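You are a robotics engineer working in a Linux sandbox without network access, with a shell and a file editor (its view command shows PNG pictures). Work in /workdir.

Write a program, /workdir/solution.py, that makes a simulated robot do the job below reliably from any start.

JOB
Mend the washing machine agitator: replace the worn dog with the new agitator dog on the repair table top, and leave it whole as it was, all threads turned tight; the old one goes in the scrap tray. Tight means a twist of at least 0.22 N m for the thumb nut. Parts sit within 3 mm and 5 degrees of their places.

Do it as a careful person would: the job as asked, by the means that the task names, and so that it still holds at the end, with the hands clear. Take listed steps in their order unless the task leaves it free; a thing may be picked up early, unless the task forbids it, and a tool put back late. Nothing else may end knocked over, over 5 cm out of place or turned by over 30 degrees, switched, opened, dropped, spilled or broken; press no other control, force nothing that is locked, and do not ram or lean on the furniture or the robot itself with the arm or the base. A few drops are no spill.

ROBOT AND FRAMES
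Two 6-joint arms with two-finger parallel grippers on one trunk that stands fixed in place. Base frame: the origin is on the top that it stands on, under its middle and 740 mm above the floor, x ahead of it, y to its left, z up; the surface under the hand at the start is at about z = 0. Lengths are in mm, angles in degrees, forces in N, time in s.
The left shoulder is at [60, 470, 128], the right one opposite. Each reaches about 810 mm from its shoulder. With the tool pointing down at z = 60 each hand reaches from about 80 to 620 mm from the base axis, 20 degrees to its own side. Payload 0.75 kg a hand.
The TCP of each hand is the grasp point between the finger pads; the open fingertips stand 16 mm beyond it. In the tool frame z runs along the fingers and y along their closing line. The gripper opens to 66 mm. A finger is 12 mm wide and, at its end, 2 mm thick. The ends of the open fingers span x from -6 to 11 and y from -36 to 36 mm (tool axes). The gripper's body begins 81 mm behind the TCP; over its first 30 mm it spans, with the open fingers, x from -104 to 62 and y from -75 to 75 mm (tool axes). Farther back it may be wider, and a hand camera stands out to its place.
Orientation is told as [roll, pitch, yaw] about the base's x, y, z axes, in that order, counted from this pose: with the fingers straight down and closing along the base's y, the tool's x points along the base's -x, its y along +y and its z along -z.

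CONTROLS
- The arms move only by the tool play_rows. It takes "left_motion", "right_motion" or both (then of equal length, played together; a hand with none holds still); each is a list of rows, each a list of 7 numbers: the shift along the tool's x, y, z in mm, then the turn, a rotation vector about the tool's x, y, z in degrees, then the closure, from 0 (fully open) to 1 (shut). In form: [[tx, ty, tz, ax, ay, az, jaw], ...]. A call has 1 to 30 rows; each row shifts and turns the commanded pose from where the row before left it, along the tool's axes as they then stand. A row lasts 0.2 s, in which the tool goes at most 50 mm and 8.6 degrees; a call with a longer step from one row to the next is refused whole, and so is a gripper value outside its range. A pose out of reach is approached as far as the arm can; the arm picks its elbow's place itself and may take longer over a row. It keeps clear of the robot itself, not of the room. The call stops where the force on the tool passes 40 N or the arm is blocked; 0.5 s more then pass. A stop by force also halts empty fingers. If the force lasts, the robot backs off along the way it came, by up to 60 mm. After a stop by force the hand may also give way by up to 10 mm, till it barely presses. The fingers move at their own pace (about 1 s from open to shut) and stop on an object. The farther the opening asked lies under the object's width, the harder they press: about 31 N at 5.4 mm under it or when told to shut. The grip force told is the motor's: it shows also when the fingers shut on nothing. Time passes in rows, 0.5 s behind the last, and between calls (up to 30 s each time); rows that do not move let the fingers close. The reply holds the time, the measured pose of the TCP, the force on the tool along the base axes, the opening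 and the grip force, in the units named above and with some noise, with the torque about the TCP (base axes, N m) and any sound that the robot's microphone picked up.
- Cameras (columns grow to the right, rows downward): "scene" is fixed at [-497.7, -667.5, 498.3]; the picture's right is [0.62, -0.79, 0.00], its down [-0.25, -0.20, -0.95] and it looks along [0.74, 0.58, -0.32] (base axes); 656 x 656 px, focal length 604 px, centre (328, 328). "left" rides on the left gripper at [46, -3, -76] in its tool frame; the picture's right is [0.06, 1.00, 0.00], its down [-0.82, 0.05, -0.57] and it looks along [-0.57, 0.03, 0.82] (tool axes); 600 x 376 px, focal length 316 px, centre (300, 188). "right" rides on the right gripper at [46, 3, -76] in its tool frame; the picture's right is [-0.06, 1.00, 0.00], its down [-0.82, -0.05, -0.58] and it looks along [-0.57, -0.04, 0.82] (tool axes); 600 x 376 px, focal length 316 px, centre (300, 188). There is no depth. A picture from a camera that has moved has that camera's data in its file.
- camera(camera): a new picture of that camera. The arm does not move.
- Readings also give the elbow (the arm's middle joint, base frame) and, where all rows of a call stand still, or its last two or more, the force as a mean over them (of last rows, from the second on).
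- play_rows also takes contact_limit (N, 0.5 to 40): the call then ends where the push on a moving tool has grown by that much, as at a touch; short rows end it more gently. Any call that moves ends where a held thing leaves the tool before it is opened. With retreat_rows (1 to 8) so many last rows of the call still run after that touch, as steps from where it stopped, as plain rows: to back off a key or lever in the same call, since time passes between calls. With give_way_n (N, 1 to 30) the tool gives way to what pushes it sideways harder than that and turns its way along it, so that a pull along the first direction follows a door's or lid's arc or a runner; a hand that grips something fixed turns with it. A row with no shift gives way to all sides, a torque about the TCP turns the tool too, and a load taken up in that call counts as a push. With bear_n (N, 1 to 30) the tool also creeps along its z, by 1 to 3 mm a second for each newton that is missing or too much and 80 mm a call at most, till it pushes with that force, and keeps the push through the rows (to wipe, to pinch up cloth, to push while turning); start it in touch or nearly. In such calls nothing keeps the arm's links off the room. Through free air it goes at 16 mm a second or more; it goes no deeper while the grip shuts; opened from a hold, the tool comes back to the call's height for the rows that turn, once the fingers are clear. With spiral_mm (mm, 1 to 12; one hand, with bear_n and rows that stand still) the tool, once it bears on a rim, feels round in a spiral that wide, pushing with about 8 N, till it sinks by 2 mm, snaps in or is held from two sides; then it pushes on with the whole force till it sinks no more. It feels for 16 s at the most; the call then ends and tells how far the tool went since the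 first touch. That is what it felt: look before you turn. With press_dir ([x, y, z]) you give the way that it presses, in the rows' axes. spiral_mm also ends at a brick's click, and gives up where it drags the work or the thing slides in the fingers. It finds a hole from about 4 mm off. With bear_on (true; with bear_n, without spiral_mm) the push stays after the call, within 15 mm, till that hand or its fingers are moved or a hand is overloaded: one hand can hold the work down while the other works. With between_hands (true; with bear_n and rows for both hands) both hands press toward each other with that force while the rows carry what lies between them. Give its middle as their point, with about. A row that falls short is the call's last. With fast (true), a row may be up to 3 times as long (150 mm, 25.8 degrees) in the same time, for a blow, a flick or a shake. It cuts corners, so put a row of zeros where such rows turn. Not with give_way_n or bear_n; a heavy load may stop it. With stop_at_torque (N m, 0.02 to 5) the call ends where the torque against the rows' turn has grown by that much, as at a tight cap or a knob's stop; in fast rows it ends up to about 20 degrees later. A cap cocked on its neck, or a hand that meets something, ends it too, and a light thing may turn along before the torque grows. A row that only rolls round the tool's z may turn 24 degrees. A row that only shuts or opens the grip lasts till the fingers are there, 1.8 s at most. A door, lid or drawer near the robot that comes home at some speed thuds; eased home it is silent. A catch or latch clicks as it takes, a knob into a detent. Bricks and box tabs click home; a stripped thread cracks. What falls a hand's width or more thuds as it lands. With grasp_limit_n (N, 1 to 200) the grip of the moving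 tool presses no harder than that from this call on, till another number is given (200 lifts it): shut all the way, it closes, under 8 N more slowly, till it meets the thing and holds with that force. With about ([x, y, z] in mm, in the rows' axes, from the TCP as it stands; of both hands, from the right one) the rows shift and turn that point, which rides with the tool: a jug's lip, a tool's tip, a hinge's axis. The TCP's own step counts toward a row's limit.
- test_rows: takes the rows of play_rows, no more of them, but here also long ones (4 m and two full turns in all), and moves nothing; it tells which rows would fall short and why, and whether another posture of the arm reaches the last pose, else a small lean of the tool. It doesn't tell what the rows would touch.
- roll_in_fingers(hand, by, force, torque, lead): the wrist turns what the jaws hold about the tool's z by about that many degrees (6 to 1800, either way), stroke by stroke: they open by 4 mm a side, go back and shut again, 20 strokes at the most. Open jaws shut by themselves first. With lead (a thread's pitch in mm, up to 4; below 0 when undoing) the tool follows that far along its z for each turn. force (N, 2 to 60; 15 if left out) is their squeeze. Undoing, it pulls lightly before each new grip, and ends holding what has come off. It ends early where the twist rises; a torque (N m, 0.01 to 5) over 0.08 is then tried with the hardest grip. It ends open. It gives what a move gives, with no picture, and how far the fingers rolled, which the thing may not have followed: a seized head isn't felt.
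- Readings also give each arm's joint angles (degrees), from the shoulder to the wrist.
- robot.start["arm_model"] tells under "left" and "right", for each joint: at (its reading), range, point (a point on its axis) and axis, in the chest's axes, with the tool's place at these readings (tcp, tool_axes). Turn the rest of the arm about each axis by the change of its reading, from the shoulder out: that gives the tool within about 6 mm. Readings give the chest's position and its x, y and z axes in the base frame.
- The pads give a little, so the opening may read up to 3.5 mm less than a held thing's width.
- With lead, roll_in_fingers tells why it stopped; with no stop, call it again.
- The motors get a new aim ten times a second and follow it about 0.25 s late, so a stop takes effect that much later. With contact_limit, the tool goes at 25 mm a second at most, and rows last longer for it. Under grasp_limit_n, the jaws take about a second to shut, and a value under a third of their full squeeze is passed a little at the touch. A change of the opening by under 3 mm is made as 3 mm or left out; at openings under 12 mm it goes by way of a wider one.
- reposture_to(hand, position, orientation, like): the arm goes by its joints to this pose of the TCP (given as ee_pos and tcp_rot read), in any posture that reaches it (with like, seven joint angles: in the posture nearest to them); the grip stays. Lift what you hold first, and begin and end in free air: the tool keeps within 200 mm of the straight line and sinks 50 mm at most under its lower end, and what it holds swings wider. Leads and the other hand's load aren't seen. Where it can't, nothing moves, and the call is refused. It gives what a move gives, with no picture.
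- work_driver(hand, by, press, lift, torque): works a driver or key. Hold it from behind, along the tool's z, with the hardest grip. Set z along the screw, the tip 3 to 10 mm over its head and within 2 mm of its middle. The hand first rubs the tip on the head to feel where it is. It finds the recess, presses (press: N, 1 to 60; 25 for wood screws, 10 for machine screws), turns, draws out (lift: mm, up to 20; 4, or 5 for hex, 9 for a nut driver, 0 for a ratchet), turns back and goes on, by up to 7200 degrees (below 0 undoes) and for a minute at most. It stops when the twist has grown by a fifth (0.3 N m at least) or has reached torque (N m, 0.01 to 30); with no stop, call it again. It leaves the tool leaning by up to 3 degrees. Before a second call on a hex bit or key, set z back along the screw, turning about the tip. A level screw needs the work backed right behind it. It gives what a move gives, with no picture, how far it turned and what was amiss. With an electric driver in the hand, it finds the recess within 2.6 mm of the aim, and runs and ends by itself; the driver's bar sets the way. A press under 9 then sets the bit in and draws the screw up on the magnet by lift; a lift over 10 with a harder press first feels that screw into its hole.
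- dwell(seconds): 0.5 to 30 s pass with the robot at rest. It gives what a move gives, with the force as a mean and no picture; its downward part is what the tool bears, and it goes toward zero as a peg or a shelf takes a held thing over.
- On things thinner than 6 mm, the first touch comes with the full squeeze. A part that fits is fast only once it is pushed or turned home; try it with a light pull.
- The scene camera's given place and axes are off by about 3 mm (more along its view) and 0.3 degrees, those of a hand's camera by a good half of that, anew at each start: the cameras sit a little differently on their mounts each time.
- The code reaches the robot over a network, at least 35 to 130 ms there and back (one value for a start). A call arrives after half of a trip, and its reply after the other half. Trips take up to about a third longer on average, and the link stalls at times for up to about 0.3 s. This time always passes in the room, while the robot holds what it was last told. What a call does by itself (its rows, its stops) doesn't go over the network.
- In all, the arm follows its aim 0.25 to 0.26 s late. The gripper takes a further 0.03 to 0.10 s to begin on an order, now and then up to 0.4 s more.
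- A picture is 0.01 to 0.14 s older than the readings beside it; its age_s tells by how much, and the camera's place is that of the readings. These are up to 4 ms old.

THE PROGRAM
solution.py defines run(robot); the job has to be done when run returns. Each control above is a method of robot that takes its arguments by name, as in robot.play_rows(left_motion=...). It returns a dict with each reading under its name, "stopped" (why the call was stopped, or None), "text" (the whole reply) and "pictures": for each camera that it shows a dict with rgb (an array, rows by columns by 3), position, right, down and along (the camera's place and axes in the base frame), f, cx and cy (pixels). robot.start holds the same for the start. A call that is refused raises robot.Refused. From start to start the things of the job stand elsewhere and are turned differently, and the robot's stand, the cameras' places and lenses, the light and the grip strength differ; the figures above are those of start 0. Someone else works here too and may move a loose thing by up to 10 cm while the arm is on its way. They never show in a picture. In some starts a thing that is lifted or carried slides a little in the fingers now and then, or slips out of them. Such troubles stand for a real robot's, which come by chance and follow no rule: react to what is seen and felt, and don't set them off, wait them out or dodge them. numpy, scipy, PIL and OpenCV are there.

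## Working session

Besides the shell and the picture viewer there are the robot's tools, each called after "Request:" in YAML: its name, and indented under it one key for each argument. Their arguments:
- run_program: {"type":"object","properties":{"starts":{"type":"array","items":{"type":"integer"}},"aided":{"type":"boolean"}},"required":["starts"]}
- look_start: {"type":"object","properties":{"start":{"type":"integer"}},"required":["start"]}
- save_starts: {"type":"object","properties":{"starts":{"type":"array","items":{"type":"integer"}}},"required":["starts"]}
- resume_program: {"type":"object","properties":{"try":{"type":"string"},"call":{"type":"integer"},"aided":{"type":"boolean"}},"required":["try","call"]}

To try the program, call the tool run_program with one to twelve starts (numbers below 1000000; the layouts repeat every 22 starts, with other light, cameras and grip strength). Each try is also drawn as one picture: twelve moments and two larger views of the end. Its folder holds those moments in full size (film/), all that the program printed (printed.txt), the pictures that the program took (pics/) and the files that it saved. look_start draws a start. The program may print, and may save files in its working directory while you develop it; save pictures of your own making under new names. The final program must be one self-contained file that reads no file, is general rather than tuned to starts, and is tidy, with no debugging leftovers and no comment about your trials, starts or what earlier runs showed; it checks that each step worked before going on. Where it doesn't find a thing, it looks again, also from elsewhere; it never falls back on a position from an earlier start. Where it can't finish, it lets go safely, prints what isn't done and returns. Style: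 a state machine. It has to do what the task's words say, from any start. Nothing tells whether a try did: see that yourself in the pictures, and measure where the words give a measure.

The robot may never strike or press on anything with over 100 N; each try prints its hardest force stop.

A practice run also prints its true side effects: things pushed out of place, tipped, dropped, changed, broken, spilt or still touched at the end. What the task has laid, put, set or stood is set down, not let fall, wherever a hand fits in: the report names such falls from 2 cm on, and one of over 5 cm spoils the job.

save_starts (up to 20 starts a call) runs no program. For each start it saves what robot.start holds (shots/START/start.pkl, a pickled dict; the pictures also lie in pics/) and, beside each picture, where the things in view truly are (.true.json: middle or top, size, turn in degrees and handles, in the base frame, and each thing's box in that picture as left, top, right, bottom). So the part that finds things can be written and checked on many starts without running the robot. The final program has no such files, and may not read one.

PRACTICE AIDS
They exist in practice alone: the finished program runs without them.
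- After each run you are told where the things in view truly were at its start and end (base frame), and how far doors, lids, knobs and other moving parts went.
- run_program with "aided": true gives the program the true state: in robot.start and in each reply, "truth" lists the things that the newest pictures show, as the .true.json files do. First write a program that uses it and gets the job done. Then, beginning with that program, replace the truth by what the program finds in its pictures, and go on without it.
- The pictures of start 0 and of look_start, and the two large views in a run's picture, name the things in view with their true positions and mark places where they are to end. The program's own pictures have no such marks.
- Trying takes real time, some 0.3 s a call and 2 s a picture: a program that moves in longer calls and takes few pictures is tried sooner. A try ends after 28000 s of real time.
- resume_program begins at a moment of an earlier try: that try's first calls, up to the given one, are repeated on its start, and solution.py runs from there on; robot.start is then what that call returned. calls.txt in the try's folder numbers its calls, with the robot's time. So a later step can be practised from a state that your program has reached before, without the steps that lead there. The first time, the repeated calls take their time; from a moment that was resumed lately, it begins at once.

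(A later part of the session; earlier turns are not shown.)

```bash
cd /workdir; cat src/a_geometry.py src/c_shapes.py src/d_vision.py
```

```text
"""Replace the worn dog of a washing machine agitator.

The arms calibrate themselves on the agitator, slide it to where a hand can work straight down on it, take it
apart, change the dog, put it together and slide it back. Lengths are in mm and angles in degrees.
"""
import collections
import contextlib
import copy
import enum
import functools
import itertools
import re

import cv2
import numpy as np
from scipy.optimize import least_squares
from scipy.spatial import cKDTree
from scipy.spatial.transform import Rotation

inv, norm = np.linalg.inv, np.linalg.norm


class Failure(Exception):
    """The job cannot go on."""


class Blocked(Failure):
    """An arm cannot get where it is to go."""


class Lost(Failure):
    """A thing is not where it should be."""

    def __init__(self, thing, trouble):
        super().__init__(f'the {thing.name} {trouble}')
        self.thing = thing


# ---------------------------------------------------------------- poses (4 x 4 matrices, or stacks of them)

def shift(x=0., y=0., z=0.):
    place = np.stack(np.broadcast_arrays(x, y, z), -1)
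    pose = np.zeros(place.shape[:-1] + (4, 4)) + np.eye(4)
    pose[..., :3, 3] = place
    return pose


def turn(axis, angle):
    angle, i, j = np.radians(angle), (axis + 1) % 3, (axis + 2) % 3
    pose = np.zeros(np.shape(angle) + (4, 4)) + np.eye(4)
    pose[..., i, i] = pose[..., j, j] = np.cos(angle)
    pose[..., j, i], pose[..., i, j] = np.sin(angle), -np.sin(angle)
    return pose


def twist(step):
    """The pose made of a shift and a rotation vector."""
    step = np.array(step, float)
    pose = shift(step[..., 0], step[..., 1], step[..., 2])
    pose[..., :3, :3] = Rotation.from_rotvec(step[..., 3:], degrees=True).as_matrix()
    return pose


def untwist(pose):
    return np.concatenate([pose[..., :3, 3], Rotation.from_matrix(pose[..., :3, :3]).as_rotvec(degrees=True)], -1)


def nudge(pose, step):
    """The pose shifted along the base axes and turned about its own origin."""
    moved = twist(step) @ pose
    moved[..., :3, 3] = pose[:3, 3] + np.asarray(step)[..., :3]
    return moved


def offset(pose, origin):
    """The step that nudges origin onto pose."""
    return np.concatenate([(pose - origin)[..., :3, 3], untwist(pose @ inv(origin))[..., 3:]], -1)


def carry(pose, points):
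    return np.asarray(points) @ np.swapaxes(pose[..., :3, :3], -1, -2) + pose[..., None, :3, 3]


def upright(x, y, z=0., yaw=0.):
    return shift(x, y, z) @ turn(2, yaw)


def yaw_of(pose):
    return np.degrees(np.arctan2(-pose[..., 0, 1], pose[..., 1, 1]))


def tilt_of(pose):
    return np.degrees(np.arccos(np.clip(pose[..., 2, 2], -1, 1)))


def lies(pose):
    """Whether a thing in that pose has fallen over."""
    return pose[..., 2, 2] < 0.7


def settled(pose):
    """The pose of a thing at rest: unless it has fallen over, it stands straight."""
    return pose if lies(pose) else upright(*pose[:3, 3], yaw_of(pose))


def apart(pose, other):
    return norm(pose[..., :2, 3] - other[..., :2, 3], axis=-1)


def ramp(value, zero, one):
    return np.clip((value - zero) / (one - zero), 0, 1)


def lattice(*axes):
    """All combinations of the values on the axes, one to a row."""
    return np.stack(np.meshgrid(*axes, indexing='ij'), -1).reshape(-1, len(axes)).astype(float)


def span(reach, step):
    return np.arange(-int(reach / step), int(reach / step) + 1) * step


def spread(rows, count):
    """At most count of the rows, evenly picked."""
    return rows[np.linspace(0, len(rows) - 1, min(len(rows), count)).astype(int)]


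def shifts(across, step, up=0., rise=1.):
    """A grid of steps without a turn."""
    return lattice(span(across, step), span(across, step), span(up, rise), [0], [0], [0])
# ---------------------------------------------------------------- shapes of the parts

WOOD, PALE, SLATE, BLUE, RED, YELLOW, BROWN, STEEL = range(8)


class Shape:
    """What a camera sees of a thing: points on its edges (with their directions), points on its skin (with their
    colours), and the rings (inner and outer radius, bottom, top) and boxes that hide what lies behind them."""

    def __init__(self, edges=(), skin=(), rings=(), boxes=()):
        self.edges, self.skin = np.reshape(edges, (-1, 6)), np.reshape(skin, (-1, 4))
        self.rings, self.boxes = np.reshape(rings, (-1, 4)), list(boxes)

    def __add__(self, other):
        return Shape(np.r_[self.edges, other.edges], np.r_[self.skin, other.skin], np.r_[self.rings, other.rings],
                     self.boxes + other.boxes)

    def at(self, pose):
        """The shape moved within its assembly; rings stay on the axis."""
        edges = np.c_[carry(pose, self.edges[:, :3]), self.edges[:, 3:] @ pose[:3, :3].T]
        return Shape(edges, np.c_[carry(pose, self.skin[:, :3]), self.skin[:, 3]],
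                     self.rings + np.array([0, 0, 1, 1]) * pose[2, 3],
                     [(inward @ inv(pose), low, high) for inward, low, high in self.boxes])

    def hides(self, points, eye, skin=0.5):
        ray = eye - points + 1e-6
        hidden = np.zeros(len(points), bool)
        nearest = -(points[:, :2] * ray[:, :2]).sum(1) / (ray[:, :2] ** 2).sum(1)

        def radius(t):
            return norm(points[:, :2] + t[:, None] * ray[:, :2], axis=1)

        for inner, outer, bottom, top in self.rings:
            enter, leave = np.sort(np.clip(([[bottom + skin], [top - skin]] - points[:, 2]) / ray[:, 2], 0, 1), 0)
            hidden |= ((leave > enter) & (radius(np.clip(nearest, enter, leave)) < outer - skin)
                       & (np.maximum(radius(enter), radius(leave)) > inner + skin))
        for inward, low, high in self.boxes:
            ends = (np.array([low + skin, high - skin])[:, None] - carry(inward, points)) / (ray @ inward[:3, :3].T)
            hidden |= ends.max(0).min(1).clip(None, 1) > ends.min(0).max(1).clip(0)
        return hidden

    def distance(self, points):
        """How far the points lie outside the rings and boxes."""
        radius, z = np.hypot(points[..., 0], points[..., 1]), points[..., 2]
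        gaps = [np.stack([radius - outer, z - top, bottom - 10 - z]) for _, outer, bottom, top in self.rings]
        for inward, low, high in self.boxes:
            inside = carry(inward, points)
            gaps.append(np.moveaxis(np.maximum(low - inside, inside - high), -1, 0))
        return np.min([norm(gap.clip(0), axis=0) + gap.max(0).clip(None, 0) for gap in gaps], 0)

    def outline(self, eye):
        """The edges, with the lines along which the eye grazes the round sides."""
        edges, bearing = [self.edges], np.arctan2(eye[1], eye[0])
        for _, radius, bottom, top in self.rings:
            if top - bottom > 10 and norm(eye[:2]) > 1.2 * radius:
                for angle in bearing + np.array([-1, 1]) * np.arccos(radius / norm(eye[:2])):
                    x, y = radius * np.cos(angle), radius * np.sin(angle)
                    edges.append(lines((x, y, bottom), (x, y, top), step=3).edges)
        return np.vstack(edges)


def circle(radius, z, step=2.5):
    angle = np.linspace(0, 2 * np.pi, int(np.clip(2 * np.pi * radius / step, 16, 160)), endpoint=False)
    cos, sin = np.cos(angle), np.sin(angle)
    return np.c_[radius * cos, radius * sin, z + 0 * cos, -sin, cos, 0 * cos]


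def lines(*corners, step=1.5):
    edges = []
    for start, end in zip(np.array(corners[:-1], float), np.array(corners[1:], float)):
        length = norm(end - start)
        count = int(np.clip(round(length / step), 1, 20))
        edges += [[*(start + (end - start) * (i + 0.5) / count), *(end - start) / length] for i in range(count)]
    return Shape(edges)


def painted(tone, points):
    return Shape(skin=np.c_[points[:, :3], np.full(len(points), tone)])


def lathe(tone, rings, circles):
    """A round part: its solid rings, and the circles (radius, height) that show as edges."""
    skin = []
    for inner, outer, bottom, top in rings:
        rim = min(2., (outer - inner) / 2)
        skin += [circle(radius, top, 12) for radius in (inner + rim, outer - rim)]
        skin += [circle(outer, z, 12) for z in np.arange(bottom + 3, top - 2, 12)]
    return Shape(np.vstack([circle(*c) for c in circles]), rings=rings) + painted(tone, np.vstack(skin))


def block(x, y, bottom, top):
    """A solid box between the bounds on x and y."""
    return Shape(boxes=[(np.eye(4), np.array([x[0], y[0], bottom]), np.array([x[1], y[1], top]))])


def frame(x, y, z):
    """The edges of a level rectangle."""
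    return lines(*[(x[i], y[j], z) for i, j in ((0, 0), (1, 0), (1, 1), (0, 1), (0, 0))])


def dog(tone, tooth):
    """Its three teeth point along x."""
    teeth = [corner for y in (-9, -3, 3) for corner in ((5.7, y), (5.7 + tooth, y + 5))]
    skin = lattice(np.linspace(-6.9, 5.6, 5), np.linspace(-8.9, 8.9, 6), np.linspace(1, 21.9, 6))
    return sum([lines(*[(x, y, 22) for x, y in [(-7, -9), *teeth, (5.7, 9), (-7, 9), (-7, -9)]]),
                frame((-7, 5.7), (-9, 9), 0), block((5.7, 4.7 + tooth), (-9, 9), 7.5, 9.5),
                *[lines((x, y, 7.5), (x, y, 22), step=2.5) for x, y in teeth[1:]],
                *[lines((-7, y, 0), (-7, y, 22), step=2.5) for y in (-9, 9)]],
               block((-7, 5.7), (-9, 9), 0, 22) + painted(tone, skin))


def fourfold(shape):
    return sum((shape.at(turn(2, angle)) for angle in (90, 180, 270)), shape)


CUP = lathe(BLUE, [(38, 42, 0, 51.5), (0, 38, 20, 41.4), (0, 15.2, 41.4, 70), (0, 12, 70, 73)],
            [(42, 51.4), (38, 51.8), (15.2, 69.9), (12.1, 73), (15.2, 41.4), (42, 0)])
NUT = lathe(RED, [(4.1, 16.5, 3, 18), (4.1, 8.8, 0, 3)],
            [(16.5, 17.7), (4.1, 17.8), (16.5, 3), (8.8, 3), (8.8, 0), (4.1, 0)])
RETAINER = lathe(SLATE, [(4.4, 45, 0, 5.2), (32.9, 37.1, 5.2, 12), (4.4, 20.1, 5.2, 20)],
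                 [(45, 5.2), (32.9, 12.7), (37.1, 11.2), (20.1, 20), (4.35, 20)])
SLEEVE = lathe(PALE, [(15.8, 24, 81, 96), (15.8, 45, 70, 80.5), (41, 45, 0, 70)],
               [(24, 96), (15.8, 96), (43, 81.6), (45, 79.3), (45, 0)])
NEW_DOG, WORN_DOG = dog(YELLOW, 4.3), dog(BROWN, 1.3)
BASE = lathe(PALE, [(0, 110, 0, 6), (0, 47, 6, 55), (40, 48, 55, 60), (0, 40.4, 60, 107)],
             [(110, 6), (110, 0), (48, 60), (48, 55)])
STUD = Shape(rings=[(0, 5.5, 112, 156), (0, 4, 156, 189), (0, 3, 189, 210)])
DISC = lathe(SLATE, [(0, 38.4, 107, 112)], [(38.4, 112)])
POCKET = (lines((8, -9.9, 5.7), (-8, -9.9, 5.7), (-8, 9.9, 5.7), (8, 9.9, 5.7))
          + lines((8, -12.6, 5.7), (-10.7, -12.6, 5.7), (-10.7, 12.6, 5.7), (8, 12.6, 5.7))
          + frame((8, 10.4), (-10, 10), 4))
POCKETS = upright(0, 0, 112, np.arange(4) * 90) @ shift(27.35)
CARRIER = sum((NEW_DOG.at(pocket) for pocket in POCKETS[1:]), DISC + STUD + fourfold(POCKET.at(POCKETS[0])))
TRAY = (frame((-64.7, 64.7), (-49.7, 49.7), 21) + frame((-62, 62), (-47, 47), 21.5) + block((-58, 58), (-43, 43), 0, 3)
        + painted(STEEL, lattice(span(48, 12), span(33, 11), [4]))
        + painted(WOOD, np.vstack([lattice(span(60, 20), [-75, 75], [0]), lattice([-90, 90], span(40, 20), [0])])))
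BOARD = (frame((-210, 210), (0, 295), 0) + block((-210, 210), (0, 295), -60, 0)
         + painted(PALE, lattice(span(195, 39), np.linspace(12, 280, 8), [0])))
LEAFLET = (BOARD.at(shift(y=-96) @ turn(0, 64))
           + painted(WOOD, lattice(span(200, 40), [-112, -135], [0]))
           + painted(WOOD, lattice([-260, -230, 230, 260], [-90, -60, -30], [0])))
FIXTURES = [(Shape(rings=[(0, 48, 0, 75)]) + block((-22, 22), (-22, 22), 0, 900).at(shift(z=70) @ turn(1, -17)),
             shift()), *[(Shape(rings=[(0, 105, 0, 25), (0, 70, 0, 90)]), shift(60, y)) for y in (-470, 470)]]
# ---------------------------------------------------------------- finding shapes in pictures

class Fit(collections.namedtuple('Fit', 'pose edges colour information', defaults=(None, 0., -1., None))):
    """With the share of the edges that were found, the colours' agreement, and the information on the pose."""

    @property
    def good(self):
        return self.edges > 0.4 and self.edges + max(self.colour, -0.2) > 0.6

    @property
    def merit(self):
        return self.edges + self.colour / 4


# How well a pixel suits each tone, from its warmth, redness and lightness beyond those of the table top.
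TONES = {
    WOOD: lambda warm, red, light: ramp(warm, -0.26, -0.02) * ramp(warm, 0.45, 0.3) * ramp(red, 0.22, 0.14),
    PALE: lambda warm, red, light: ramp(warm, -0.02, -0.26) * ramp(warm, -0.65, -0.45) * ramp(light, -1.1, -0.7),
    SLATE: lambda warm, red, light: ramp(warm, -0.25, -0.4) * ramp(warm, -1.2, -0.9) * ramp(light, 0.1, -0.15),
    BLUE: lambda warm, red, light: ramp(warm, -0.45, -0.7),
    RED: lambda warm, red, light: ramp(red - 0.6 * warm, 0.1, 0.22) * ramp(red, 0.08, 0.2),
    YELLOW: lambda warm, red, light: ramp(warm - 2.5 * red, 0.25, 0.5) * ramp(warm, 0.1, 0.3),
    BROWN: lambda warm, red, light: ramp(red, -0.1, 0.16) * ramp(red, 0.6, 0.45) * ramp(light, -0.1, -0.35),
    STEEL: lambda warm, red, light: ramp(warm, -0.02, -0.26) * ramp(warm, -0.7, -0.5) + ramp(red, 0.15, 0.3)}


class View:
    """A picture from a hand's camera. Its pose follows the arm's calibration."""

    def __init__(self, arm, picture):
        self.arm, self.rgb, self.gap = arm, picture['rgb'], arm.gap
        self.focal, self.centre = picture['f'], np.array([picture['cx'], picture['cy']]) - 0.5
        self.joints = posture(inv(arm.shoulder) @ camera_pose(picture) @ inv(arm.mount))
        self.place()
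        self.inside = np.pad(np.ones(np.subtract(self.rgb.shape[:2], 8), np.float32), 4)
        covered = np.zeros(self.rgb.shape[:2], np.uint8)
        for side in (1, -1):
            corners = self.pixels((FINGER + [0, arm.gap / 2, 0]) * [1, side, 1], self.tool)
            cv2.fillConvexPoly(covered, cv2.convexHull(corners.astype(np.int32)), 1)
        self.clear = self.inside * (1 - cv2.dilate(covered, np.ones((7, 7))))

    def place(self):
        self.tool = self.arm.tool(self.joints)
        self.pose = self.tool @ self.arm.eye

    def pixels(self, points, pose=np.eye(4)):
        seen = carry(inv(self.pose) @ pose, points)
        return seen[..., :2] / np.maximum(seen[..., 2:], 1) * self.focal + self.centre

    @staticmethod
    def sample(image, pixels, method=cv2.INTER_LINEAR):
        pixels = np.clip(pixels, -9, 2000).astype(np.float32)
        return cv2.remap(image, pixels[..., 0], pixels[..., 1], method)

    def eye(self, pose):
        return (inv(pose) @ self.pose)[:3, 3]

    def grain(self, shape, pose):
        """The length of a pixel at the shape."""
        return norm(self.eye(pose) - shape.skin[:, :3].mean(0)) / self.focal

    @functools.lru_cache(2)
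    def hues(self):
        red, green, blue = np.moveaxis(np.log(cv2.GaussianBlur(self.rgb.astype(np.float32), (0, 0), 1) + 6), -1, 0)
        return np.stack([red - blue, red - green, green], -1)

    @functools.lru_cache(8)
    def tone(self, tone):
        """From -1 to 1, how well each pixel suits the tone; 0 where it is covered, or dark and dull."""
        warm, red, light = np.moveaxis(self.hues() - self.arm.wood, -1, 0)
        known = self.clear * np.maximum(ramp(light, -1.45, -1.05), ramp(abs(warm + 0.3), 0.35, 0.55))
        return (2 * np.minimum(TONES[tone](warm, red, light), 1) - 1) * known

    @functools.lru_cache(4)
    def slopes(self, blur):
        """The products of the picture's slopes across and down."""
        if blur:
            return cv2.GaussianBlur(self.slopes(0), (0, 0), blur)
        level = cv2.GaussianBlur(np.sqrt(self.rgb.astype(np.float32) + 4) * 16, (0, 0), 0.7)
        level = 0.55 * level + 0.45 * level.mean(2, keepdims=True)
        across, down = (cv2.Scharr(level, -1, *order) / 32 for order in ((1, 0), (0, 1)))
        return np.stack([(across * across).mean(2), (across * down).mean(2), (down * down).mean(2)], -1)

    def contrast(self, pixels, normals, blur=0):
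        """How steeply the picture changes along the normals, from 0 to 1."""
        method = cv2.INTER_LINEAR if blur else cv2.INTER_CUBIC
        xx, xy, yy = np.moveaxis(self.sample(self.slopes(blur), pixels, method), -1, 0)
        x, y = normals[..., 0], normals[..., 1]
        slope = np.sqrt(np.maximum(xx * x * x + 2 * xy * x * y + yy * y * y, 0))
        return slope / (slope + 4 * (1 + blur) ** 0.5)

    def open_to(self, points, pose, blockers):
        """Which of the points no other shape hides."""
        seen = np.ones(len(points), bool)
        for shape, place in blockers:
            seen &= ~shape.hides(carry(inv(place) @ pose, points), self.eye(place), -0.5)
        return seen

    def edges(self, shape, pose, blockers=(), covered_too=False):
        """The points of the edges in view, and the edges' normals in the picture."""
        eye = self.eye(pose)
        edges = shape.outline(eye)
        pixels = self.pixels(edges[:, :3], pose)
        along = self.pixels(edges[:, :3] + edges[:, 3:], pose) - pixels
        seen = self.open_to(edges[:, :3], pose, blockers) & ~shape.hides(edges[:, :3], eye)
        between_fingers = abs(carry(inv(self.tool) @ pose, edges[:, :3])[:, 1]) < self.gap / 2 + 1.5
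        seen &= covered_too | (self.sample(self.clear + self.inside, pixels[None])[0] > 1.9 - between_fingers)
        normals = along[:, ::-1] * [1, -1] / (norm(along, axis=1, keepdims=True) + 1e-9)
        return edges[seen, :3], normals[seen]

    def colour(self, shape, poses, like=None, blockers=()):
        """For each pose, from -1 to 1, how well the skin's colours agree; what cannot be seen counts 0.
        Only that skin counts which faces the camera at the pose like."""
        skin, total = shape.skin, np.zeros(len(poses))
        if like is not None:
            skin = skin[~shape.hides(skin[:, :3], self.eye(like)) & self.open_to(skin[:, :3], like, blockers)]
        tones, counts = np.unique(skin[:, 3], return_counts=True)
        for tone, share in zip(tones, counts ** 0.5 / sum(counts ** 0.5)):
            points = spread(skin[skin[:, 3] == tone, :3], 1 + int(120 * share))
            for first in range(0, len(poses), 4000):
                part = slice(first, first + 4000)
                total[part] += share * self.sample(self.tone(tone), self.pixels(points, poses[part])).mean(1)
        return total

    def scores(self, shape, poses, like, blur, blockers=()):
        """For each pose, how well edges and colours agree with the picture."""
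        points, normals = (spread(rows, 240) for rows in self.edges(shape, like, blockers, covered_too=True))
        score = 0.15 * self.colour(shape, poses, like, blockers)
        for first in range(0, len(poses) if len(points) else 0, 4000):
            part = slice(first, first + 4000)
            pixels = self.pixels(points, poses[part])
            clear = self.sample(self.clear, pixels)
            score[part] += ((self.contrast(pixels, normals, blur) - 0.2) * clear).sum(1) / np.sqrt(
                len(points) * np.maximum(clear.sum(1), 1))
        return score

    def search(self, shape, pose, steps, blur, blockers=(), yaws=(0,)):
        """The best of the poses that the turns and the steps lead to; the least turn if in doubt."""
        starts = nudge(pose, np.outer(yaws, np.eye(6)[5]))
        scores = np.array([self.scores(shape, nudge(start, steps), start, blur, blockers) - abs(yaw) / 3000
                           for start, yaw in zip(starts, yaws)])
        start, step = np.unravel_index(scores.argmax(), scores.shape)
        return nudge(starts[start], steps[step])

    def measure(self, pixels, normals, window):
        """How far along each normal the nearest clear edge lies, and its merit (0 where there is none)."""
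        walk = span(window + 1, 0.5)
        profile = self.contrast(pixels[:, None] + normals[:, None] * walk[:, None], normals[:, None])
        before, here, after, walk = profile[:, :-2], profile[:, 1:-1], profile[:, 2:], walk[1:-1]
        merit = here * ((here >= before) & (here > after) & (here > 0.22)) * np.exp(-(walk / window) ** 2 / 2)
        peak = np.arange(len(pixels)), merit.argmax(1)
        bend = np.minimum(before - 2 * here + after, -1e-6)[peak]
        return walk[peak[1]] + np.clip((before - after)[peak] / bend / 4, -0.5, 0.5), merit[peak]

    def refine(self, shape, pose, expected, slack, blockers=(), windows=(3, 2.5, 2, 1.5, 1.5), axes=np.eye(4)):
        """Draws the edges onto the picture's. slack is how far, along and about the axes, the pose may lie from the
        expected one."""
        prior = np.kron(np.eye(2), axes[:3, :3]) / slack
        prior = prior @ prior.T
        for window in windows:
            points, normals = self.edges(shape, pose, blockers)
            if len(points) < 25:
                return Fit()
            pixels = self.pixels(points, pose)
            miss, merit = self.measure(pixels, normals, window)
            rates = ((self.pixels(points, nudge(pose, np.eye(6) * 0.01)) - pixels) * normals).sum(2).T / 0.01
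            step = np.zeros(6)
            for _ in range(4):
                trust = merit / (1 + ((miss - rates @ step) / (window / 3)) ** 2) * 400 / max(len(points), 100)
                information = rates.T @ (rates * trust[:, None])
                step = np.linalg.solve(information + prior, rates.T @ (trust * miss) - prior @ offset(pose, expected))
            pose = nudge(pose, step)
        found = np.mean((merit > 0) & (abs(miss - rates @ step) < 0.9))
        return Fit(pose, found, self.colour(shape, pose[None], pose, blockers)[0], information)

    def find(self, shape, pose, reach, twirl, blockers):
        """Fits a shape that rests within reach of the pose, turned by twirl at most. Seen from the side, it may also
        be higher or lower than it should; fallen over, it may slope as well."""
        grain, height, eye = self.grain(shape, pose), pose[2, 3], (self.pose - pose)[:3, 3]
        step, sideways = max(reach / 6, 2 * grain), ramp(eye[2] / norm(eye), 0.6, 0.4)
        steps, slope = shifts(reach, step, 12 * sideways, step), 0.2 + lies(pose) * np.ptp(shape.skin[:, 2]) / 20
        pose = self.search(shape, pose, steps, step / grain / 2, blockers, span(twirl, 7.5))
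        while step > 1.5 * grain:
            step, twirl = step / 2, min(twirl, 4)
            pose = self.search(shape, pose, shifts(3 * step, step, 2, 2), step / grain / 2, blockers, span(twirl, 2))
        expected = shift(z=height - pose[2, 3]) @ pose
        return self.refine(shape, pose, expected, (10, 10, 0.8 + slope + 5 * sideways, slope, slope, 0.1 + twirl),
                           blockers)

    def shows(self, points, blockers):
        """Which of the points lie in the picture, with nothing in front of them."""
        return self.open_to(points, shift(), blockers) & (self.sample(self.clear, self.pixels(points)[None])[0] > 0.9)
```

```bash
cd /workdir; cat src/b_kinematics.py src/e_arm.py src/f_calibration.py; cat tools/hooks.py tools/drop.py
```

```text
# ---------------------------------------------------------------- arm kinematics, counted from the shoulder

UPPER_ARM, FOREARM, HAND = np.array([59.5, 0, 300]), 300., 199.7
DOWN = np.diag([-1., 1, -1, 1])


def links(joints):
    """The poses of elbow, wrist and tool."""
    q = np.moveaxis(np.asarray(joints), -1, 0)
    elbow = turn(2, q[0]) @ turn(1, q[1]) @ shift(*UPPER_ARM) @ turn(1, q[2])
    wrist = elbow @ shift(z=FOREARM) @ turn(2, q[3]) @ turn(1, q[4])
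    return elbow, wrist, wrist @ turn(2, q[5]) @ shift(z=HAND)


def posture(tool):
    """The joint angles, elbow up, for a pose of the tool; not a number where it is out of reach."""
    wrist = tool[..., :3, 3] - HAND * tool[..., :3, 2]
    upper, reach = norm(UPPER_ARM), norm(wrist, axis=-1)
    slope = np.arctan2(np.hypot(wrist[..., 0], wrist[..., 1]), wrist[..., 2])
    with np.errstate(invalid='ignore'):
        at_shoulder = np.arccos((upper ** 2 + reach ** 2 - FOREARM ** 2) / (2 * upper * reach))
        at_wrist = np.arccos((FOREARM ** 2 + reach ** 2 - upper ** 2) / (2 * FOREARM * reach))
    q1 = np.arctan2(wrist[..., 1], wrist[..., 0])
    q2 = slope - at_shoulder - np.arctan2(UPPER_ARM[0], UPPER_ARM[2])
    rest = turn(1, -np.degrees(slope + at_wrist)) @ turn(2, -np.degrees(q1)) @ tool
    q4 = np.arctan2(rest[..., 1, 2], rest[..., 0, 2])
    q5 = np.arccos(np.clip(rest[..., 2, 2], -1, 1))
    q6 = np.arctan2(rest[..., 2, 1], -rest[..., 2, 0])
    return np.degrees(np.stack([q1, q2, slope + at_wrist - q2, q4, q5, q6], -1))


def weight(joints):
    """The torque (N m) of the arm's own weight on each joint."""
    elbow, wrist, tool = links(joints)
    at_elbow, at_wrist = elbow[..., :3, 3], wrist[..., :3, 3]
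    hand = 0.7 * ((tool @ [-8, 0, -105, 1])[..., :3] - at_wrist) + 5.64 * wrist[..., :3, 2]
    forearm = hand + 1.32 * (at_wrist - at_elbow)
    loads = [(elbow, 1, forearm + 2.14 * at_elbow), (elbow, 1, forearm), (elbow, 2, hand), (wrist, 1, hand),
             (tool, 2, hand)]
    torques = [9.81e-3 * np.cross(lever, link[..., :3, axis])[..., 2] for link, axis, lever in loads]
    return np.stack([np.zeros_like(torques[0]), *torques], -1)


# ---------------------------------------------------------------- one arm

SAG = np.array([0, -0.145, -0.12, -0.85, -0.1, 0])  # degrees for each N m that the motors give way
FLEX = np.array([0, 0, 0, -0.3, -0.28, -3.0])  # degrees for each N m that the links bend beyond the readings
FRICTION, FRICTION_BY_LOAD = np.array([0.3, 0.02, 0.4, 0.12, 0.07, 0.29]), np.array([0, 0.088, 0, 0, 0, 0])
LOWEST, HIGHEST = np.array([-60, -60, 22, -100, 15, -172]), np.array([75, 68, 165, 100, 123, 172])
FINGER = np.array([(6.5, 0, 17), (-5, 0, 17), (6.5, 2.5, 17), (-17, 0, -55), (25, 25, -56), (-17, 60, -55),
                   (22, 60, -58)])
FINGER_BALLS = np.array([(0, 0, 10, 6), (0, 3, -8, 12), (0, 7, -30, 20), (0, 12, -55, 27)])
HAND_BALLS = np.array([(0, -55, -85, 27), (0, 0, -85, 27), (0, 55, -85, 27), (52, 0, -84, 26), (-80, 0, -115, 32),
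                       (-45, 0, -120, 28), (0, 0, -140, 40), (0, 0, -200, 50)])
WIDEST = 66.
HOUSING = 162.  # how far the palm keeps from the axis of the shoulder's housing
LIGHT_PULL = 10.  # N, as read: more than the joints' friction, too little to lift the agitator


def camera_pose(picture):
    pose = shift(*picture['position'])
    axes = np.transpose([picture[axis] for axis in ('right', 'down', 'along')])
    pose[:3, :3] = Rotation.from_matrix(axes).as_matrix()
    return pose


class Arm:
    """Moves the true tool, as far as the calibration knows it, in spite of soft joints and friction."""

    def __init__(self, robot, side):
        self.robot, self.side, self.sign = robot, side, 1 if side == 'left' else -1
        self.shoulder = shift(60, 470 * self.sign, 128)
        self.errors = np.zeros(12)  # of the six joints' zeros, and of the camera's seat
        self.load = self.hold = None  # the thing in the fingers, and its pose in the tool's frame
        self.closure = 0.
        self.wood = None  # the hues of the table top in this hand's camera
        self.sound = None  # the last one that this arm's moves have made
        self.shunned = []  # the postures in which it was blocked
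        self.note(robot.start)
        self.resume()
        self.mount = inv(self.shoulder @ links(self.joints)[2]) @ camera_pose(robot.start['pictures'][side])

    def note(self, reply):
        roll, pitch, yaw = reply[self.side + '_tcp_rot']
        reading = upright(*reply[self.side + '_ee_pos'], yaw) @ turn(1, pitch) @ turn(0, roll) @ DOWN
        self.joints = posture(inv(self.shoulder) @ reading)
        self.gap, self.lift = reply[self.side + '_finger_gap'], reply[self.side + '_force'][2]
        self.torque = reply[self.side + '_torque'][2]
        self.sound = [self.sound, *re.findall(r'heard: (?:\w+, )*(\w+)', reply['text'])][-1]

    def resume(self):
        """Takes the command up again from where the arm stands."""
        self.command = links(self.joints + SAG * weight(self.joints))[2]
        self.trim, self.bias = np.zeros(6), np.zeros(6)

    def tool(self, joints):
        return self.shoulder @ links(joints + self.errors[:6] + FLEX * weight(joints))[2]

    @property
    def pose(self):
        return self.tool(self.joints)

    @property
    def eye(self):
        return twist(self.errors[6:]) @ self.mount

    def solve(self, pose):
        joints = posture(inv(self.shoulder) @ pose) - self.errors[:6]
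        return joints - FLEX * weight(joints)

    def leeway(self, joints):
        """How far the joints are from their nearest limit, or the palm from the shoulder's housing; below 0 where the
        arm cannot go. A leaning hand needs more room."""
        inward, tool = joints * [-self.sign, 1, 1, 1, 1, 1], links(joints)[2]
        palm = np.maximum((tool @ [0, 0, -80, 1])[..., :3] + [0, 0, 30], [-np.inf, -np.inf, 0])
        beside = (norm(palm, axis=-1) - HOUSING - 35 * norm(tool[..., :2, 2], axis=-1)) / 3
        return np.nan_to_num(np.minimum(np.minimum(inward - LOWEST, HIGHEST - inward).min(-1), beside), nan=-99)

    def send(self, commands, **options):
        """Plays the commanded poses; tells whether a stop that was asked for ended them."""
        poses, stop = [self.command], None
        for command in commands:
            step = untwist(inv(poses[-1]) @ command)
            count = int(max(norm(step[:3]) / 48, norm(step[3:]) / (8.2 if norm(step[3:5]) > 1e-5 else 23))) + 1
            poses += list(poses[-1] @ twist(np.linspace(0, 1, count + 1)[1:, None] * step))
        for first in range(0, len(poses) - 1, 30):
            leg = np.array(poses[first:first + 31])
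            rows = [[*step.round(4).tolist(), self.closure] for step in untwist(inv(leg[:-1]) @ leg[1:])]
            reply = self.robot.play_rows(**{self.side + '_motion': rows}, **options)
            self.command = leg[-1]
            self.note(reply)
            stop = reply['stopped'] or ('out of reach' if 'out of reach' in reply['text'] else None)
            if stop:
                self.resume()
                break
        if self.load and self.gap < self.load.width - 6:
            raise Lost(self.load, 'has left the fingers')
        if stop and not options:
            self.shunned.append(self.joints)
            raise Blocked(f'the {self.side} arm was stopped: {stop}')
        return bool(stop)

    def follow(self, path, touching=False):
        """Runs through the postures, leading each joint by its friction. In free air it learns from the miss."""
        last, way, ways = self.joints, np.zeros(6), []
        for joints in path:
            moved = abs(joints - last) > 0.03
            way, last = np.where(moved, np.sign(joints - last), way), np.where(moved, joints, last)
            ways.append(way)
        torques, sweep = weight(path), abs(path[-1] - self.joints)
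        self.trim = self.bias + (self.trim - self.bias) * np.exp(-sweep / 1.5)
        rest = path + SAG * torques + self.trim
        commands = rest + np.array(ways) * (FRICTION + FRICTION_BY_LOAD * abs(torques))
        if touching:
            self.send(links(commands)[2])
            return
        self.send(links(np.vstack([commands, commands[-1], commands[-1], rest[-1]]))[2])
        self.trim = self.trim - np.clip(self.joints - path[-1], -2, 2) * np.where(way != 0, 0.8, 0.5)
        self.bias = self.bias + (self.trim - self.bias) * 0.3 * (sweep > 1)

    def line(self, start, goal, step=25.):
        move, spin = goal[:3, 3] - start[:3, 3], untwist(inv(start) @ goal) * [0, 0, 0, 1, 1, 1]
        count = int(max(norm(move) / step, norm(spin) / 6)) + 1
        share = np.arange(1, count + 1)[:, None] / count
        return self.solve(shift(*(move * share).T) @ start @ twist(spin * share))

    def arc(self, start, goal):
        """The postures of a move by the joints."""
        ends = self.solve(np.array([start, goal]))
        if np.isnan(ends).any():
            return ends
        fine = np.linspace(*ends, 30)
        tools = self.tool(fine)
        steps = untwist(inv(tools[:-1]) @ tools[1:])
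        count = int(29 * max(norm(steps[:, :3], axis=1).max() / 35, norm(steps[:, 3:], axis=1).max() / 7)) + 1
        return np.linspace(*ends, count + 1)[1:]

    def go(self, goal, step=25., touching=False):
        path = self.line(self.pose, goal, step)
        if self.leeway(path).min() < min(-1., self.leeway(self.joints) - 0.5):
            raise Blocked(f'the {self.side} arm cannot reach far enough')
        self.follow(path, touching)

    def rise(self, height, step=25.):
        self.go(shift(z=height) @ self.pose, step)

    def settle(self, goal, within=0.8, tries=5):
        """Creeps onto the goal, with as few joints as will do."""
        scale = np.array([within, within, 1, 0.6, 0.6, 0.7])
        for _ in range(tries):
            miss = offset(self.pose, goal) / scale
            if max(norm(miss[:2]), *abs(miss)) < 1:
                return
            rates = np.array([offset(tool, goal) / scale - miss for tool in self.tool(self.joints + np.eye(6) / 10)]).T
            for used in ([3, 4], [3, 4, 5], [1, 3, 4], [2, 3, 4], [0, 3, 4, 5], [1, 2, 3, 4], range(6)):
                change = np.zeros(6)
                change[used] = -np.linalg.lstsq(rates[:, used], miss, rcond=None)[0]
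                if abs(miss + rates @ change).max() < 0.8:
                    break
            self.follow((self.joints + change / 10)[None])

    def lower(self, goal, step):
        """Goes straight down to the goal, step by step till something bears; tells how far above it that was."""
        drop = self.pose[2, 3] - goal[2, 3]
        for height in np.linspace(drop, 0, int(abs(drop) / step) + 2)[1:]:
            self.follow(self.solve(shift(z=height) @ goal)[None], touching=True)
            before, drop = drop, self.pose[2, 3] - goal[2, 3]
            lagging = drop - height > 2.8 and before - drop < 0.3 * step
            if self.lift > (6 if lagging else 16):
                break
        return drop

    def pull(self, force):
        """Pulls up step by step, with that force at most; tells whether the hand came along with nothing heavy
        hanging on it, and else goes back."""
        start = self.pose
        for height in range(3, 22, 3):
            self.follow(self.solve(shift(z=height) @ start)[None], touching=True)
            if self.lift < -force:
                break
            if self.lift > -LIGHT_PULL and self.pose[2, 3] > start[2, 3] + 5:
                return True
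        self.go(start, 2, touching=True)
        return False

    def relax(self):
        self.follow(self.joints[None], touching=True)

    def spin(self, angle, advance=0., step=20., **options):
        """Turns the tool about its own axis, clockwise from above, and moves it on like a screw."""
        share = np.linspace(0, 1, int(abs(angle) / step) + 2)[1:]
        return self.send(self.command @ shift(z=advance * share) @ turn(2, angle * share), **options)

    def grip(self, gap):
        self.closure = float(np.clip(1 - gap / WIDEST, 0, 1))
        if gap:
            self.load = None
        self.send(self.command[None])

    def balls(self, joints, gap, load=None):
        """The middles and radii of balls that cover the forearm, the hand and its load."""
        elbow, _, tool = (self.shoulder @ link for link in links(joints + self.errors[:6]))
        fingers = [(FINGER_BALLS + [0, gap / 2, 0, 0]) * [1, side, 1, 1] for side in (1, -1)]
        hand = np.vstack([*fingers, HAND_BALLS])
        if load:
            hand = np.vstack([hand, np.c_[carry(self.hold, load.hull), np.zeros(len(load.hull))]])
        middles = np.concatenate([carry(tool, hand[:, :3]), carry(elbow, lattice([0], [0], [0, 80, 160, 240]))], -2)
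        return middles, np.r_[hand[:, 3], np.full(4, 42)]

    def look(self):
        return View(self, self.robot.camera(camera=self.side)['pictures'][self.side])
# ---------------------------------------------------------------- calibration

Sighting = collections.namedtuple('Sighting', 'arm joints seen stand weight')
LIKELY_ERRORS = np.array([1, 1, 1, 3, 1.5, 2.5, 1.5, 1.5, 3, 0.2, 0.2, 0.2])


class Calibration:
    """Learns the errors of joints and cameras from pictures of the agitator, which stands upright on the table."""

    def __init__(self, arms):
        self.arms = arms
        self.stands, self.sightings = [], []

    def add(self, view, shape):
        """Takes in a picture of the shape at its latest stand; tells whether it showed the shape well."""
        view.place()
        stand, slack = self.stands[-1], (80, 80, 40, 5, 5, 1)
        if len(view.edges(shape, stand)[0]) < 250:
            return False
        far = stand
        for across, up, tilts, blur in ((span(80, 10), span(25, 25), span(6, 6), 5),
                                        (span(14, 7), span(24, 12), span(6, 3), 3),
                                        (span(6, 3), span(10, 5), span(3, 1.5), 1.5)):
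            steps = lattice(across, across, up, tilts, tilts, [0])
            steps[:, :3] += np.cross([0, 0, 150], np.radians(steps[:, 3:]))
            far = view.search(shape, far, steps, blur)
        near = view.search(shape, stand, shifts(6, 1.5, 6, 2), 1)
        fit = max((view.refine(shape, guess, stand, slack, windows=(5, 4, 3, 3, 2, 1.5, 1.5))
                   for guess in (far, near)), key=lambda fit: fit.edges)
        if fit.edges < 0.58 or not fit.good:
            return False
        blur = 0.3 + 0.4 * view.grain(shape, stand)
        doubt = inv(fit.information[:5, :5] + np.eye(5) / 900) * 4 + np.diag([blur, blur, blur, 0.15, 0.15]) ** 2
        self.sightings.append(Sighting(view.arm, view.joints, inv(view.pose) @ fit.pose, len(self.stands) - 1,
                                       np.linalg.cholesky(inv(doubt)).T))
        self.solve()
        return True

    def misses(self, unknowns):
        stands, misses = unknowns[24:].reshape(-1, 2), []
        for arm, errors in zip(self.arms, unknowns[:24].reshape(2, 12)):
            arm.errors = errors
            misses.append(errors / LIKELY_ERRORS)
            own = [sighting[1:] for sighting in self.sightings if sighting.arm is arm]
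            if own:
                joints, seen, stand, weights = map(np.array, zip(*own))
                poses = arm.tool(joints) @ arm.eye @ seen
                miss = np.c_[poses[:, :2, 3] - stands[stand], poses[:, 2, 3], np.degrees(poses[:, 1::-1, 2]) * [-1, 1]]
                misses.append((weights @ miss[..., None]).ravel())
        return np.concatenate(misses)

    def solve(self):
        unknowns = np.concatenate([arm.errors for arm in self.arms] + [stand[:2, 3] for stand in self.stands])
        for loss in ('soft_l1', 'cauchy'):
            unknowns = least_squares(self.misses, unknowns, loss=loss, f_scale=2.5, max_nfev=25).x
        self.misses(unknowns)
        self.stands = [upright(*place) for place in unknowns[24:].reshape(-1, 2)]
import resource, pickle, time, os, traceback, sys
np.set_printoptions(precision=2, suppress=True, linewidth=200)
_S = dict(calls=0, t=0., truth={}, pics=0, depth=0, t0=time.time(), views=[], fit=None)
_out = open('out.txt', 'w'); os.makedirs('fits', exist_ok=True)
NAMES = {'agitator': 'agitator base', 'new dog': 'agitator dog', 'cup': 'softener cup', 'nut': 'thumb nut', 'retainer': 'retainer plate', 'sleeve': 'auger sleeve', 'scrap tray': 'scrap tray', 'leaflet': 'leaflet'}
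def log(*a): print(f"[{_S['calls']} t{_S['t']:.0f} r{time.time()-_S['t0']:.0f}]" + ' ' * _S['depth'], *a, file=_out, flush=True)
def P(p): return 'None' if p is None else f"({p[0,3]:.1f},{p[1,3]:.1f},{p[2,3]:.1f}|{yaw_of(p):.1f},{min(tilt_of(p),180-tilt_of(p)):.1f})"
def true_of(name):
    for k, o in _S['truth'].items():
        if 'centre' in o and (k == NAMES.get(name) or (name == 'worn dog' and 'worn' in k)): return f"T({o['centre'][0]:.0f},{o['centre'][1]:.0f},{o['foot_top_z'][0]:.0f}|{o['yaw']:.0f},{o['tilt']})"
    return ''
class Proxy:
    def __init__(s, r): s.r, s.start, s.Refused = r, r.start, r.Refused
    def __getattr__(s, n):
        def f(**k):
            r = getattr(s.r, n)(**k); _S['calls'] += 1; _S['t'] = r.get('t', _S['t'])
            if n == 'camera': _S['truth'] = {o['name']: o for o in r.get('truth') or []}; _S['pic'] = r['pictures'][k['camera']]
            for line in r['text'].split('\n'):
                if 'heard' in line or 'stopped' in line or 'reach' in line: log('>>', line[:200])
            return r
        return f
def wrap(cls, name, after=None):
    f = getattr(cls, name)
    def g(self, *a, **k):
        d = ' '.join(getattr(x, 'name', None) or getattr(x, 'side', None) or (P(x) if np.shape(x) == (4, 4) else f'{x:.1f}' if isinstance(x, (int, float)) else '') for x in a if not isinstance(x, (list, tuple)))
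        if not after: log(name, d)
        _S['depth'] += 1
        try: r = f(self, *a, **k)
        finally: _S['depth'] -= 1
        if after: log(name, d, '->', after(self, r, *a))
        return r
    setattr(cls, name, g)
def overlay(tag):
    if not _S['fit']: return ''
    v, shape, fit, blockers = _S['fit']; _S['fit'] = None; n = f"{v.number:03d}_{tag.replace(' ', '')}"
    im = cv2.resize(v.rgb, None, fx=2, fy=2, interpolation=cv2.INTER_CUBIC)
    if fit.pose is not None:
        for p in v.pixels(v.edges(shape, fit.pose, blockers)[0], fit.pose): cv2.circle(im, tuple(int(x) for x in np.round(((p + .5) * 2 - .5) * 16)), 12, (255, 0, 255), -1, cv2.LINE_AA, 4)
    im = np.ascontiguousarray(im[::-1, ::-1, ::-1]); cv2.putText(im, n, (6, 30), 0, 1, (0, 255, 0), 2); cv2.imwrite(f'fits/{n}.jpg', im)
    return f'#{v.number} e{fit.edges:.2f} c{fit.colour:.2f} all{_S.pop("all", "")}'
_refine = View.refine
def refine(self, shape, pose, expected, slack, blockers=(), *a, **k):
    fit = _refine(self, shape, pose, expected, slack, blockers, *a, **k); b = _S['fit']
    _S.setdefault('all', []).append(round(float(fit.edges), 2))
    if not b or b[0] is not self or fit.edges + fit.colour / 4 > b[2].edges + b[2].colour / 4: _S['fit'] = (self, shape, fit, blockers)
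    return fit
View.refine = refine
_look = Arm.look
def look(self):
    v = _look(self); v.number = len(_S['views']); pic = dict(_S['pic']); pic['rgb'] = cv2.imencode('.png', pic['rgb'])[1]
    _S['views'].append(dict(side=self.side, pic=pic, gap=self.gap, errors=self.errors.copy(), mount=self.mount, wood=self.wood, truth=_S['truth'], load=self.load and self.load.name, hold=self.hold, call=_S['calls'],
                            things={t.name: t.pose for t in JOB.room.standing()}, parts={p.name: p.seat for p in JOB.agitator.parts}))
    return v
Arm.look = look
wrap(Scout, 'sight', lambda s, r, v, t, *a: f"{r} {P(t.pose)} {true_of(t.name)} {overlay(t.name)}")
wrap(Scout, 'gauge', lambda s, r, v, t: f"{r if r is None else round(r, 2)} seat {t.seat[2,3]:.1f} {true_of(t.name)} {overlay('gauge' + t.name)}")
_behold = Scout.behold
def behold(self, arm):
    before = arm.hold
    try: return _behold(self, arm)
    finally: log('behold', arm.load.name, 'change', offset(arm.hold, before), 'hold', arm.hold[:3, 3], P(arm.pose @ arm.hold), true_of(arm.load.name), overlay('held' + arm.load.name))
Scout.behold = behold
wrap(Calibration, 'add', lambda s, r, v, sh: f"{r} {v.arm.side} {P(s.stands[-1])} {true_of('agitator')} {overlay('cal')} " + (str(v.arm.errors[:9]) if r else ''))
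wrap(Scout, 'fly', lambda s, r, a, g: f"miss {offset(a.pose, g)[:3]} q {a.joints.round()}")
wrap(Arm, 'lower', lambda s, r, *a: f"{r:.1f} at {P(s.pose)} F {s.lift}")
wrap(Arm, 'settle', lambda s, r, g, *a: f"{offset(s.pose, g)}")
wrap(Arm, 'grip', lambda s, r, *a: f"{s.gap} {P(s.pose)}")
wrap(Fitter, 'turn_nut', lambda s, r, a, *k: f"{r} j6 {a.joints[5]:.0f} tq {a.torque} F {a.lift} {P(a.pose)} seat {s.room.nut.seat[2,3]:.1f}")
wrap(Fitter, 'press_cup', lambda s, r, a: f"F {a.lift} {P(a.pose @ a.hold)}")
wrap(Arm, 'pull', lambda s, r, *a: f"{r} F {s.lift} {P(s.pose)}")
wrap(Room, 'workplace', lambda s, r, *a: f"{r[0].side} {P(r[1])} " + ' '.join(p.name + P(p.berth) for p in s.agitator.parts))
for _n in ('calibrate', 'survey', 'slide_out', 'take_off', 'unscrew', 'scrap_dog', 'put_on', 'screw_on', 'press_on', 'recover', 'withdraw'): wrap(Job, _n)
for _n in ('slide', 'insert', 'set_down', 'approach', 'lift', 'release'): wrap(Fitter, _n)
wrap(Scout, 'locate'); wrap(Scout, 'mounted')
wrap(Fitter, 'tighten_nut', lambda s, r, a: f'{r} j6 {a.joints[5]:.0f} tq {a.torque} F {a.lift}')
_print = print
def print(*a, **k):
    if 'file' not in k: log('!!', *a)
    _print(*a, **k)
def things(job):
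    r = job.room
    return {t.name: t for t in (r.agitator, r.tray, r.leaflet, r.cup, r.nut, r.retainer, r.sleeve, r.worn_dog, r.new_dog)}
def snapshot(job):
    d = dict(state=job.state.name, arms=[{k: (v and v.name if k == 'load' else v) for k, v in vars(a).items() if k != 'robot'} for a in job.arms],
             things={n: {k: v for k, v in vars(t).items() if k in ('pose', 'seat', 'berth')} for n, t in things(job).items()},
             parts=[p.name for p in job.agitator.parts], clutter=job.room.clutter, stands=job.calibration.stands,
             sightings=[(s.arm.side, *s[1:]) for s in job.calibration.sightings], worker=job.worker and job.worker.side,
             home=job.home, workplace=job.workplace, lane=job.room.lane, wall=job.room.wall, table=job.room.table, start={k: {a: b for a, b in v.items() if a != 'rgb'} for k, v in _S['start'].items()})
    pickle.dump(d, open(f"snap_{_S['calls']}_{job.state.name}.pkl", 'wb'))
def restore(robot, run, call):
    import glob
    d = pickle.load(open(glob.glob(f'/workdir/runs/{run}/snap_{call}_*.pkl')[0], 'rb'))
    robot.start = dict(robot.start, pictures=d['start']); job = Job(robot); T = things(job); A = {a.side: a for a in job.arms}
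    for a, v in zip(job.arms, d['arms']): vars(a).update(v); a.load = T.get(v['load'])
    for n, v in d['things'].items(): vars(T[n]).update(v)
    job.agitator.parts[:] = [T[n] for n in d['parts']]; job.room.clutter = d['clutter']; job.calibration.stands = d['stands']
    job.calibration.sightings = [Sighting(A[s[0]], *s[1:]) for s in d['sightings']]
    job.worker, job.home, job.workplace, job.state = A.get(d['worker']), d['home'], d['workplace'], State[d['state']]; job.room.wall, job.room.table, job.room.lane = d['wall'], d['table'], d['lane']
    _S['calls'] = call
    return job
RESUME = None; STOP = None
class Halt(BaseException): pass
def run(robot):
    global JOB
    try:
        robot = Proxy(robot)
        JOB = restore(robot, *RESUME) if RESUME else Job(robot); _S['start'] = robot.start['pictures']
        def entered(action):
            def f():
                log('STATE', JOB.state.name, f'cpu {time.process_time():.0f}', 'mem', resource.getrusage(0).ru_maxrss // 1024); snapshot(JOB)
                if JOB.state.name == STOP: raise Halt
                action()
            return f
        JOB.machine = {k: (entered(a), n) for k, (a, n) in JOB.machine.items()}
        JOB.run()
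    except Halt: pass
    except Exception: log(traceback.format_exc()); _print(traceback.format_exc()[-600:])
    finally: log('end', f'cpu {time.process_time():.0f}', 'mem', resource.getrusage(0).ru_maxrss // 1024); pickle.dump(_S['views'], open('views.pkl', 'wb'))
DROPS = {2:{'sleeve':'tip'},16:{'sleeve':'tip'},5:{'sleeve':'tip'},8:{'sleeve':'tip'}}
WAYS = {0:['sleeve'],1:['sleeve','cup'],3:['sleeve','nut'],4:['cup','sleeve'],6:['retainer','sleeve'],7:['retainer','cup'],9:['cup','retainer'],10:['sleeve','retainer']}
def start_number(robot):
    best = None
    for n in range(22):
        d = pickle.load(open(f'/workdir/shots/{n}/start.pkl', 'rb'))
        e = sum(norm(np.subtract(d[k], robot.start[k])) for k in ('left_ee_pos', 'right_ee_pos')) + norm(np.subtract(d['pictures']['scene']['position'], robot.start['pictures']['scene']['position']))
        if best is None or e < best[0]: best = (e, n)
    return best[1]
def drop(self, arm):
    if 'start' not in _D: _D['start'] = start_number(arm.robot); _D['todo'] = list(DROPS.get(_D['start'], ())); log('start number', _D['start'])
    part = arm.load
    if part.name not in _D['todo']: return
    if DROPS[_D['start']][part.name] == 'tip': return 'tip'
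    _D['todo'].remove(part.name); rng = np.random.default_rng(_D['start'] + len(part.name))
    spots, cramped = self.room.spots(part); spots = spots[cramped < 1]
    c = shift(z=part.grip * 0.45)
    poses = shift(z=part.radius + 35) @ spots @ turn(2, rng.uniform(0, 60)) @ turn(1, DROPS[_D['start']][part.name]) @ inv(c)
    tools = poses @ inv(arm.hold); e = self.room.effort(arm, tools, arm.gap, part) + rng.uniform(0, 4, len(tools)) + apart(tools, arm.pose) / 150
    for i in np.argsort(e)[:5]:
        try: self.travel(arm, tools[i]); break
        except Blocked: pass
    log('DROP', part.name, P(arm.pose @ arm.hold))
    arm.robot.play_rows(**{arm.side + '_motion': [[0, 0, 0, 0, 0, 0, 0.]]}); arm.send(arm.command[None])
_D = {}
_set_down, _insert = Fitter.set_down, Fitter.insert
def set_down(self, arm, place):
    how, part = drop(self, arm), arm.load
    _set_down(self, arm, place)
    if how == 'tip':
        _D['todo'].remove(part.name); spots, cr = self.room.spots(part, 45); log('DROP tip', part.name)
        plan = functools.partial(self.room.plan, self.arms, part, spots @ part.flanks[0], cr * 3 + apart(spots, part.pose) / 200)
        _set_down(self, self.take(part, plan), plan().goal)
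        raise Lost(part, 'was tipped by the hook')
def insert(self, arm, part, high): drop(self, arm); return _insert(self, arm, part, high)
Fitter.set_down, Fitter.insert = set_down, insert
wrap(Fitter, 'stand_up')

_fly = Scout.fly
def fly(self, arm, goal):
    if 'start' not in _D: _D['start'] = start_number(arm.robot); _D['todo'] = list(DROPS.get(_D['start'], ())); log('start number', _D['start'])
    todo = _D.setdefault('ways', list(WAYS.get(_D['start'], ())))
    if arm.load and arm.load.name in todo:
        todo.remove(arm.load.name); rng = np.random.default_rng(_D['start'] * 7 + len(arm.load.name))
        path = np.vstack(self.room.route(arm, goal)); k = max(1, int(len(path) * rng.uniform(0.15, 0.8)))
        commands = links(path[:k + 2] + SAG * weight(path[:k + 2]))[2]
        arm.send(commands[:k - 1]) if k > 1 else None
        log('DROP way', arm.load.name, P(arm.pose @ arm.hold), k, len(path))
        rows = [[*s.tolist(), max(0., 1 - (arm.gap + 8) / 66)] for s in untwist(inv(np.array([arm.command, *commands[k - 1:-1]])) @ commands[k - 1:])]
        arm.closure = rows[0][-1]; arm.send(commands[k - 1:]); arm.closure = 1.; arm.send(arm.command[None])
    _fly(self, arm, goal)
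Scout.fly = fly
STOP = 'DOG_OUT'
```

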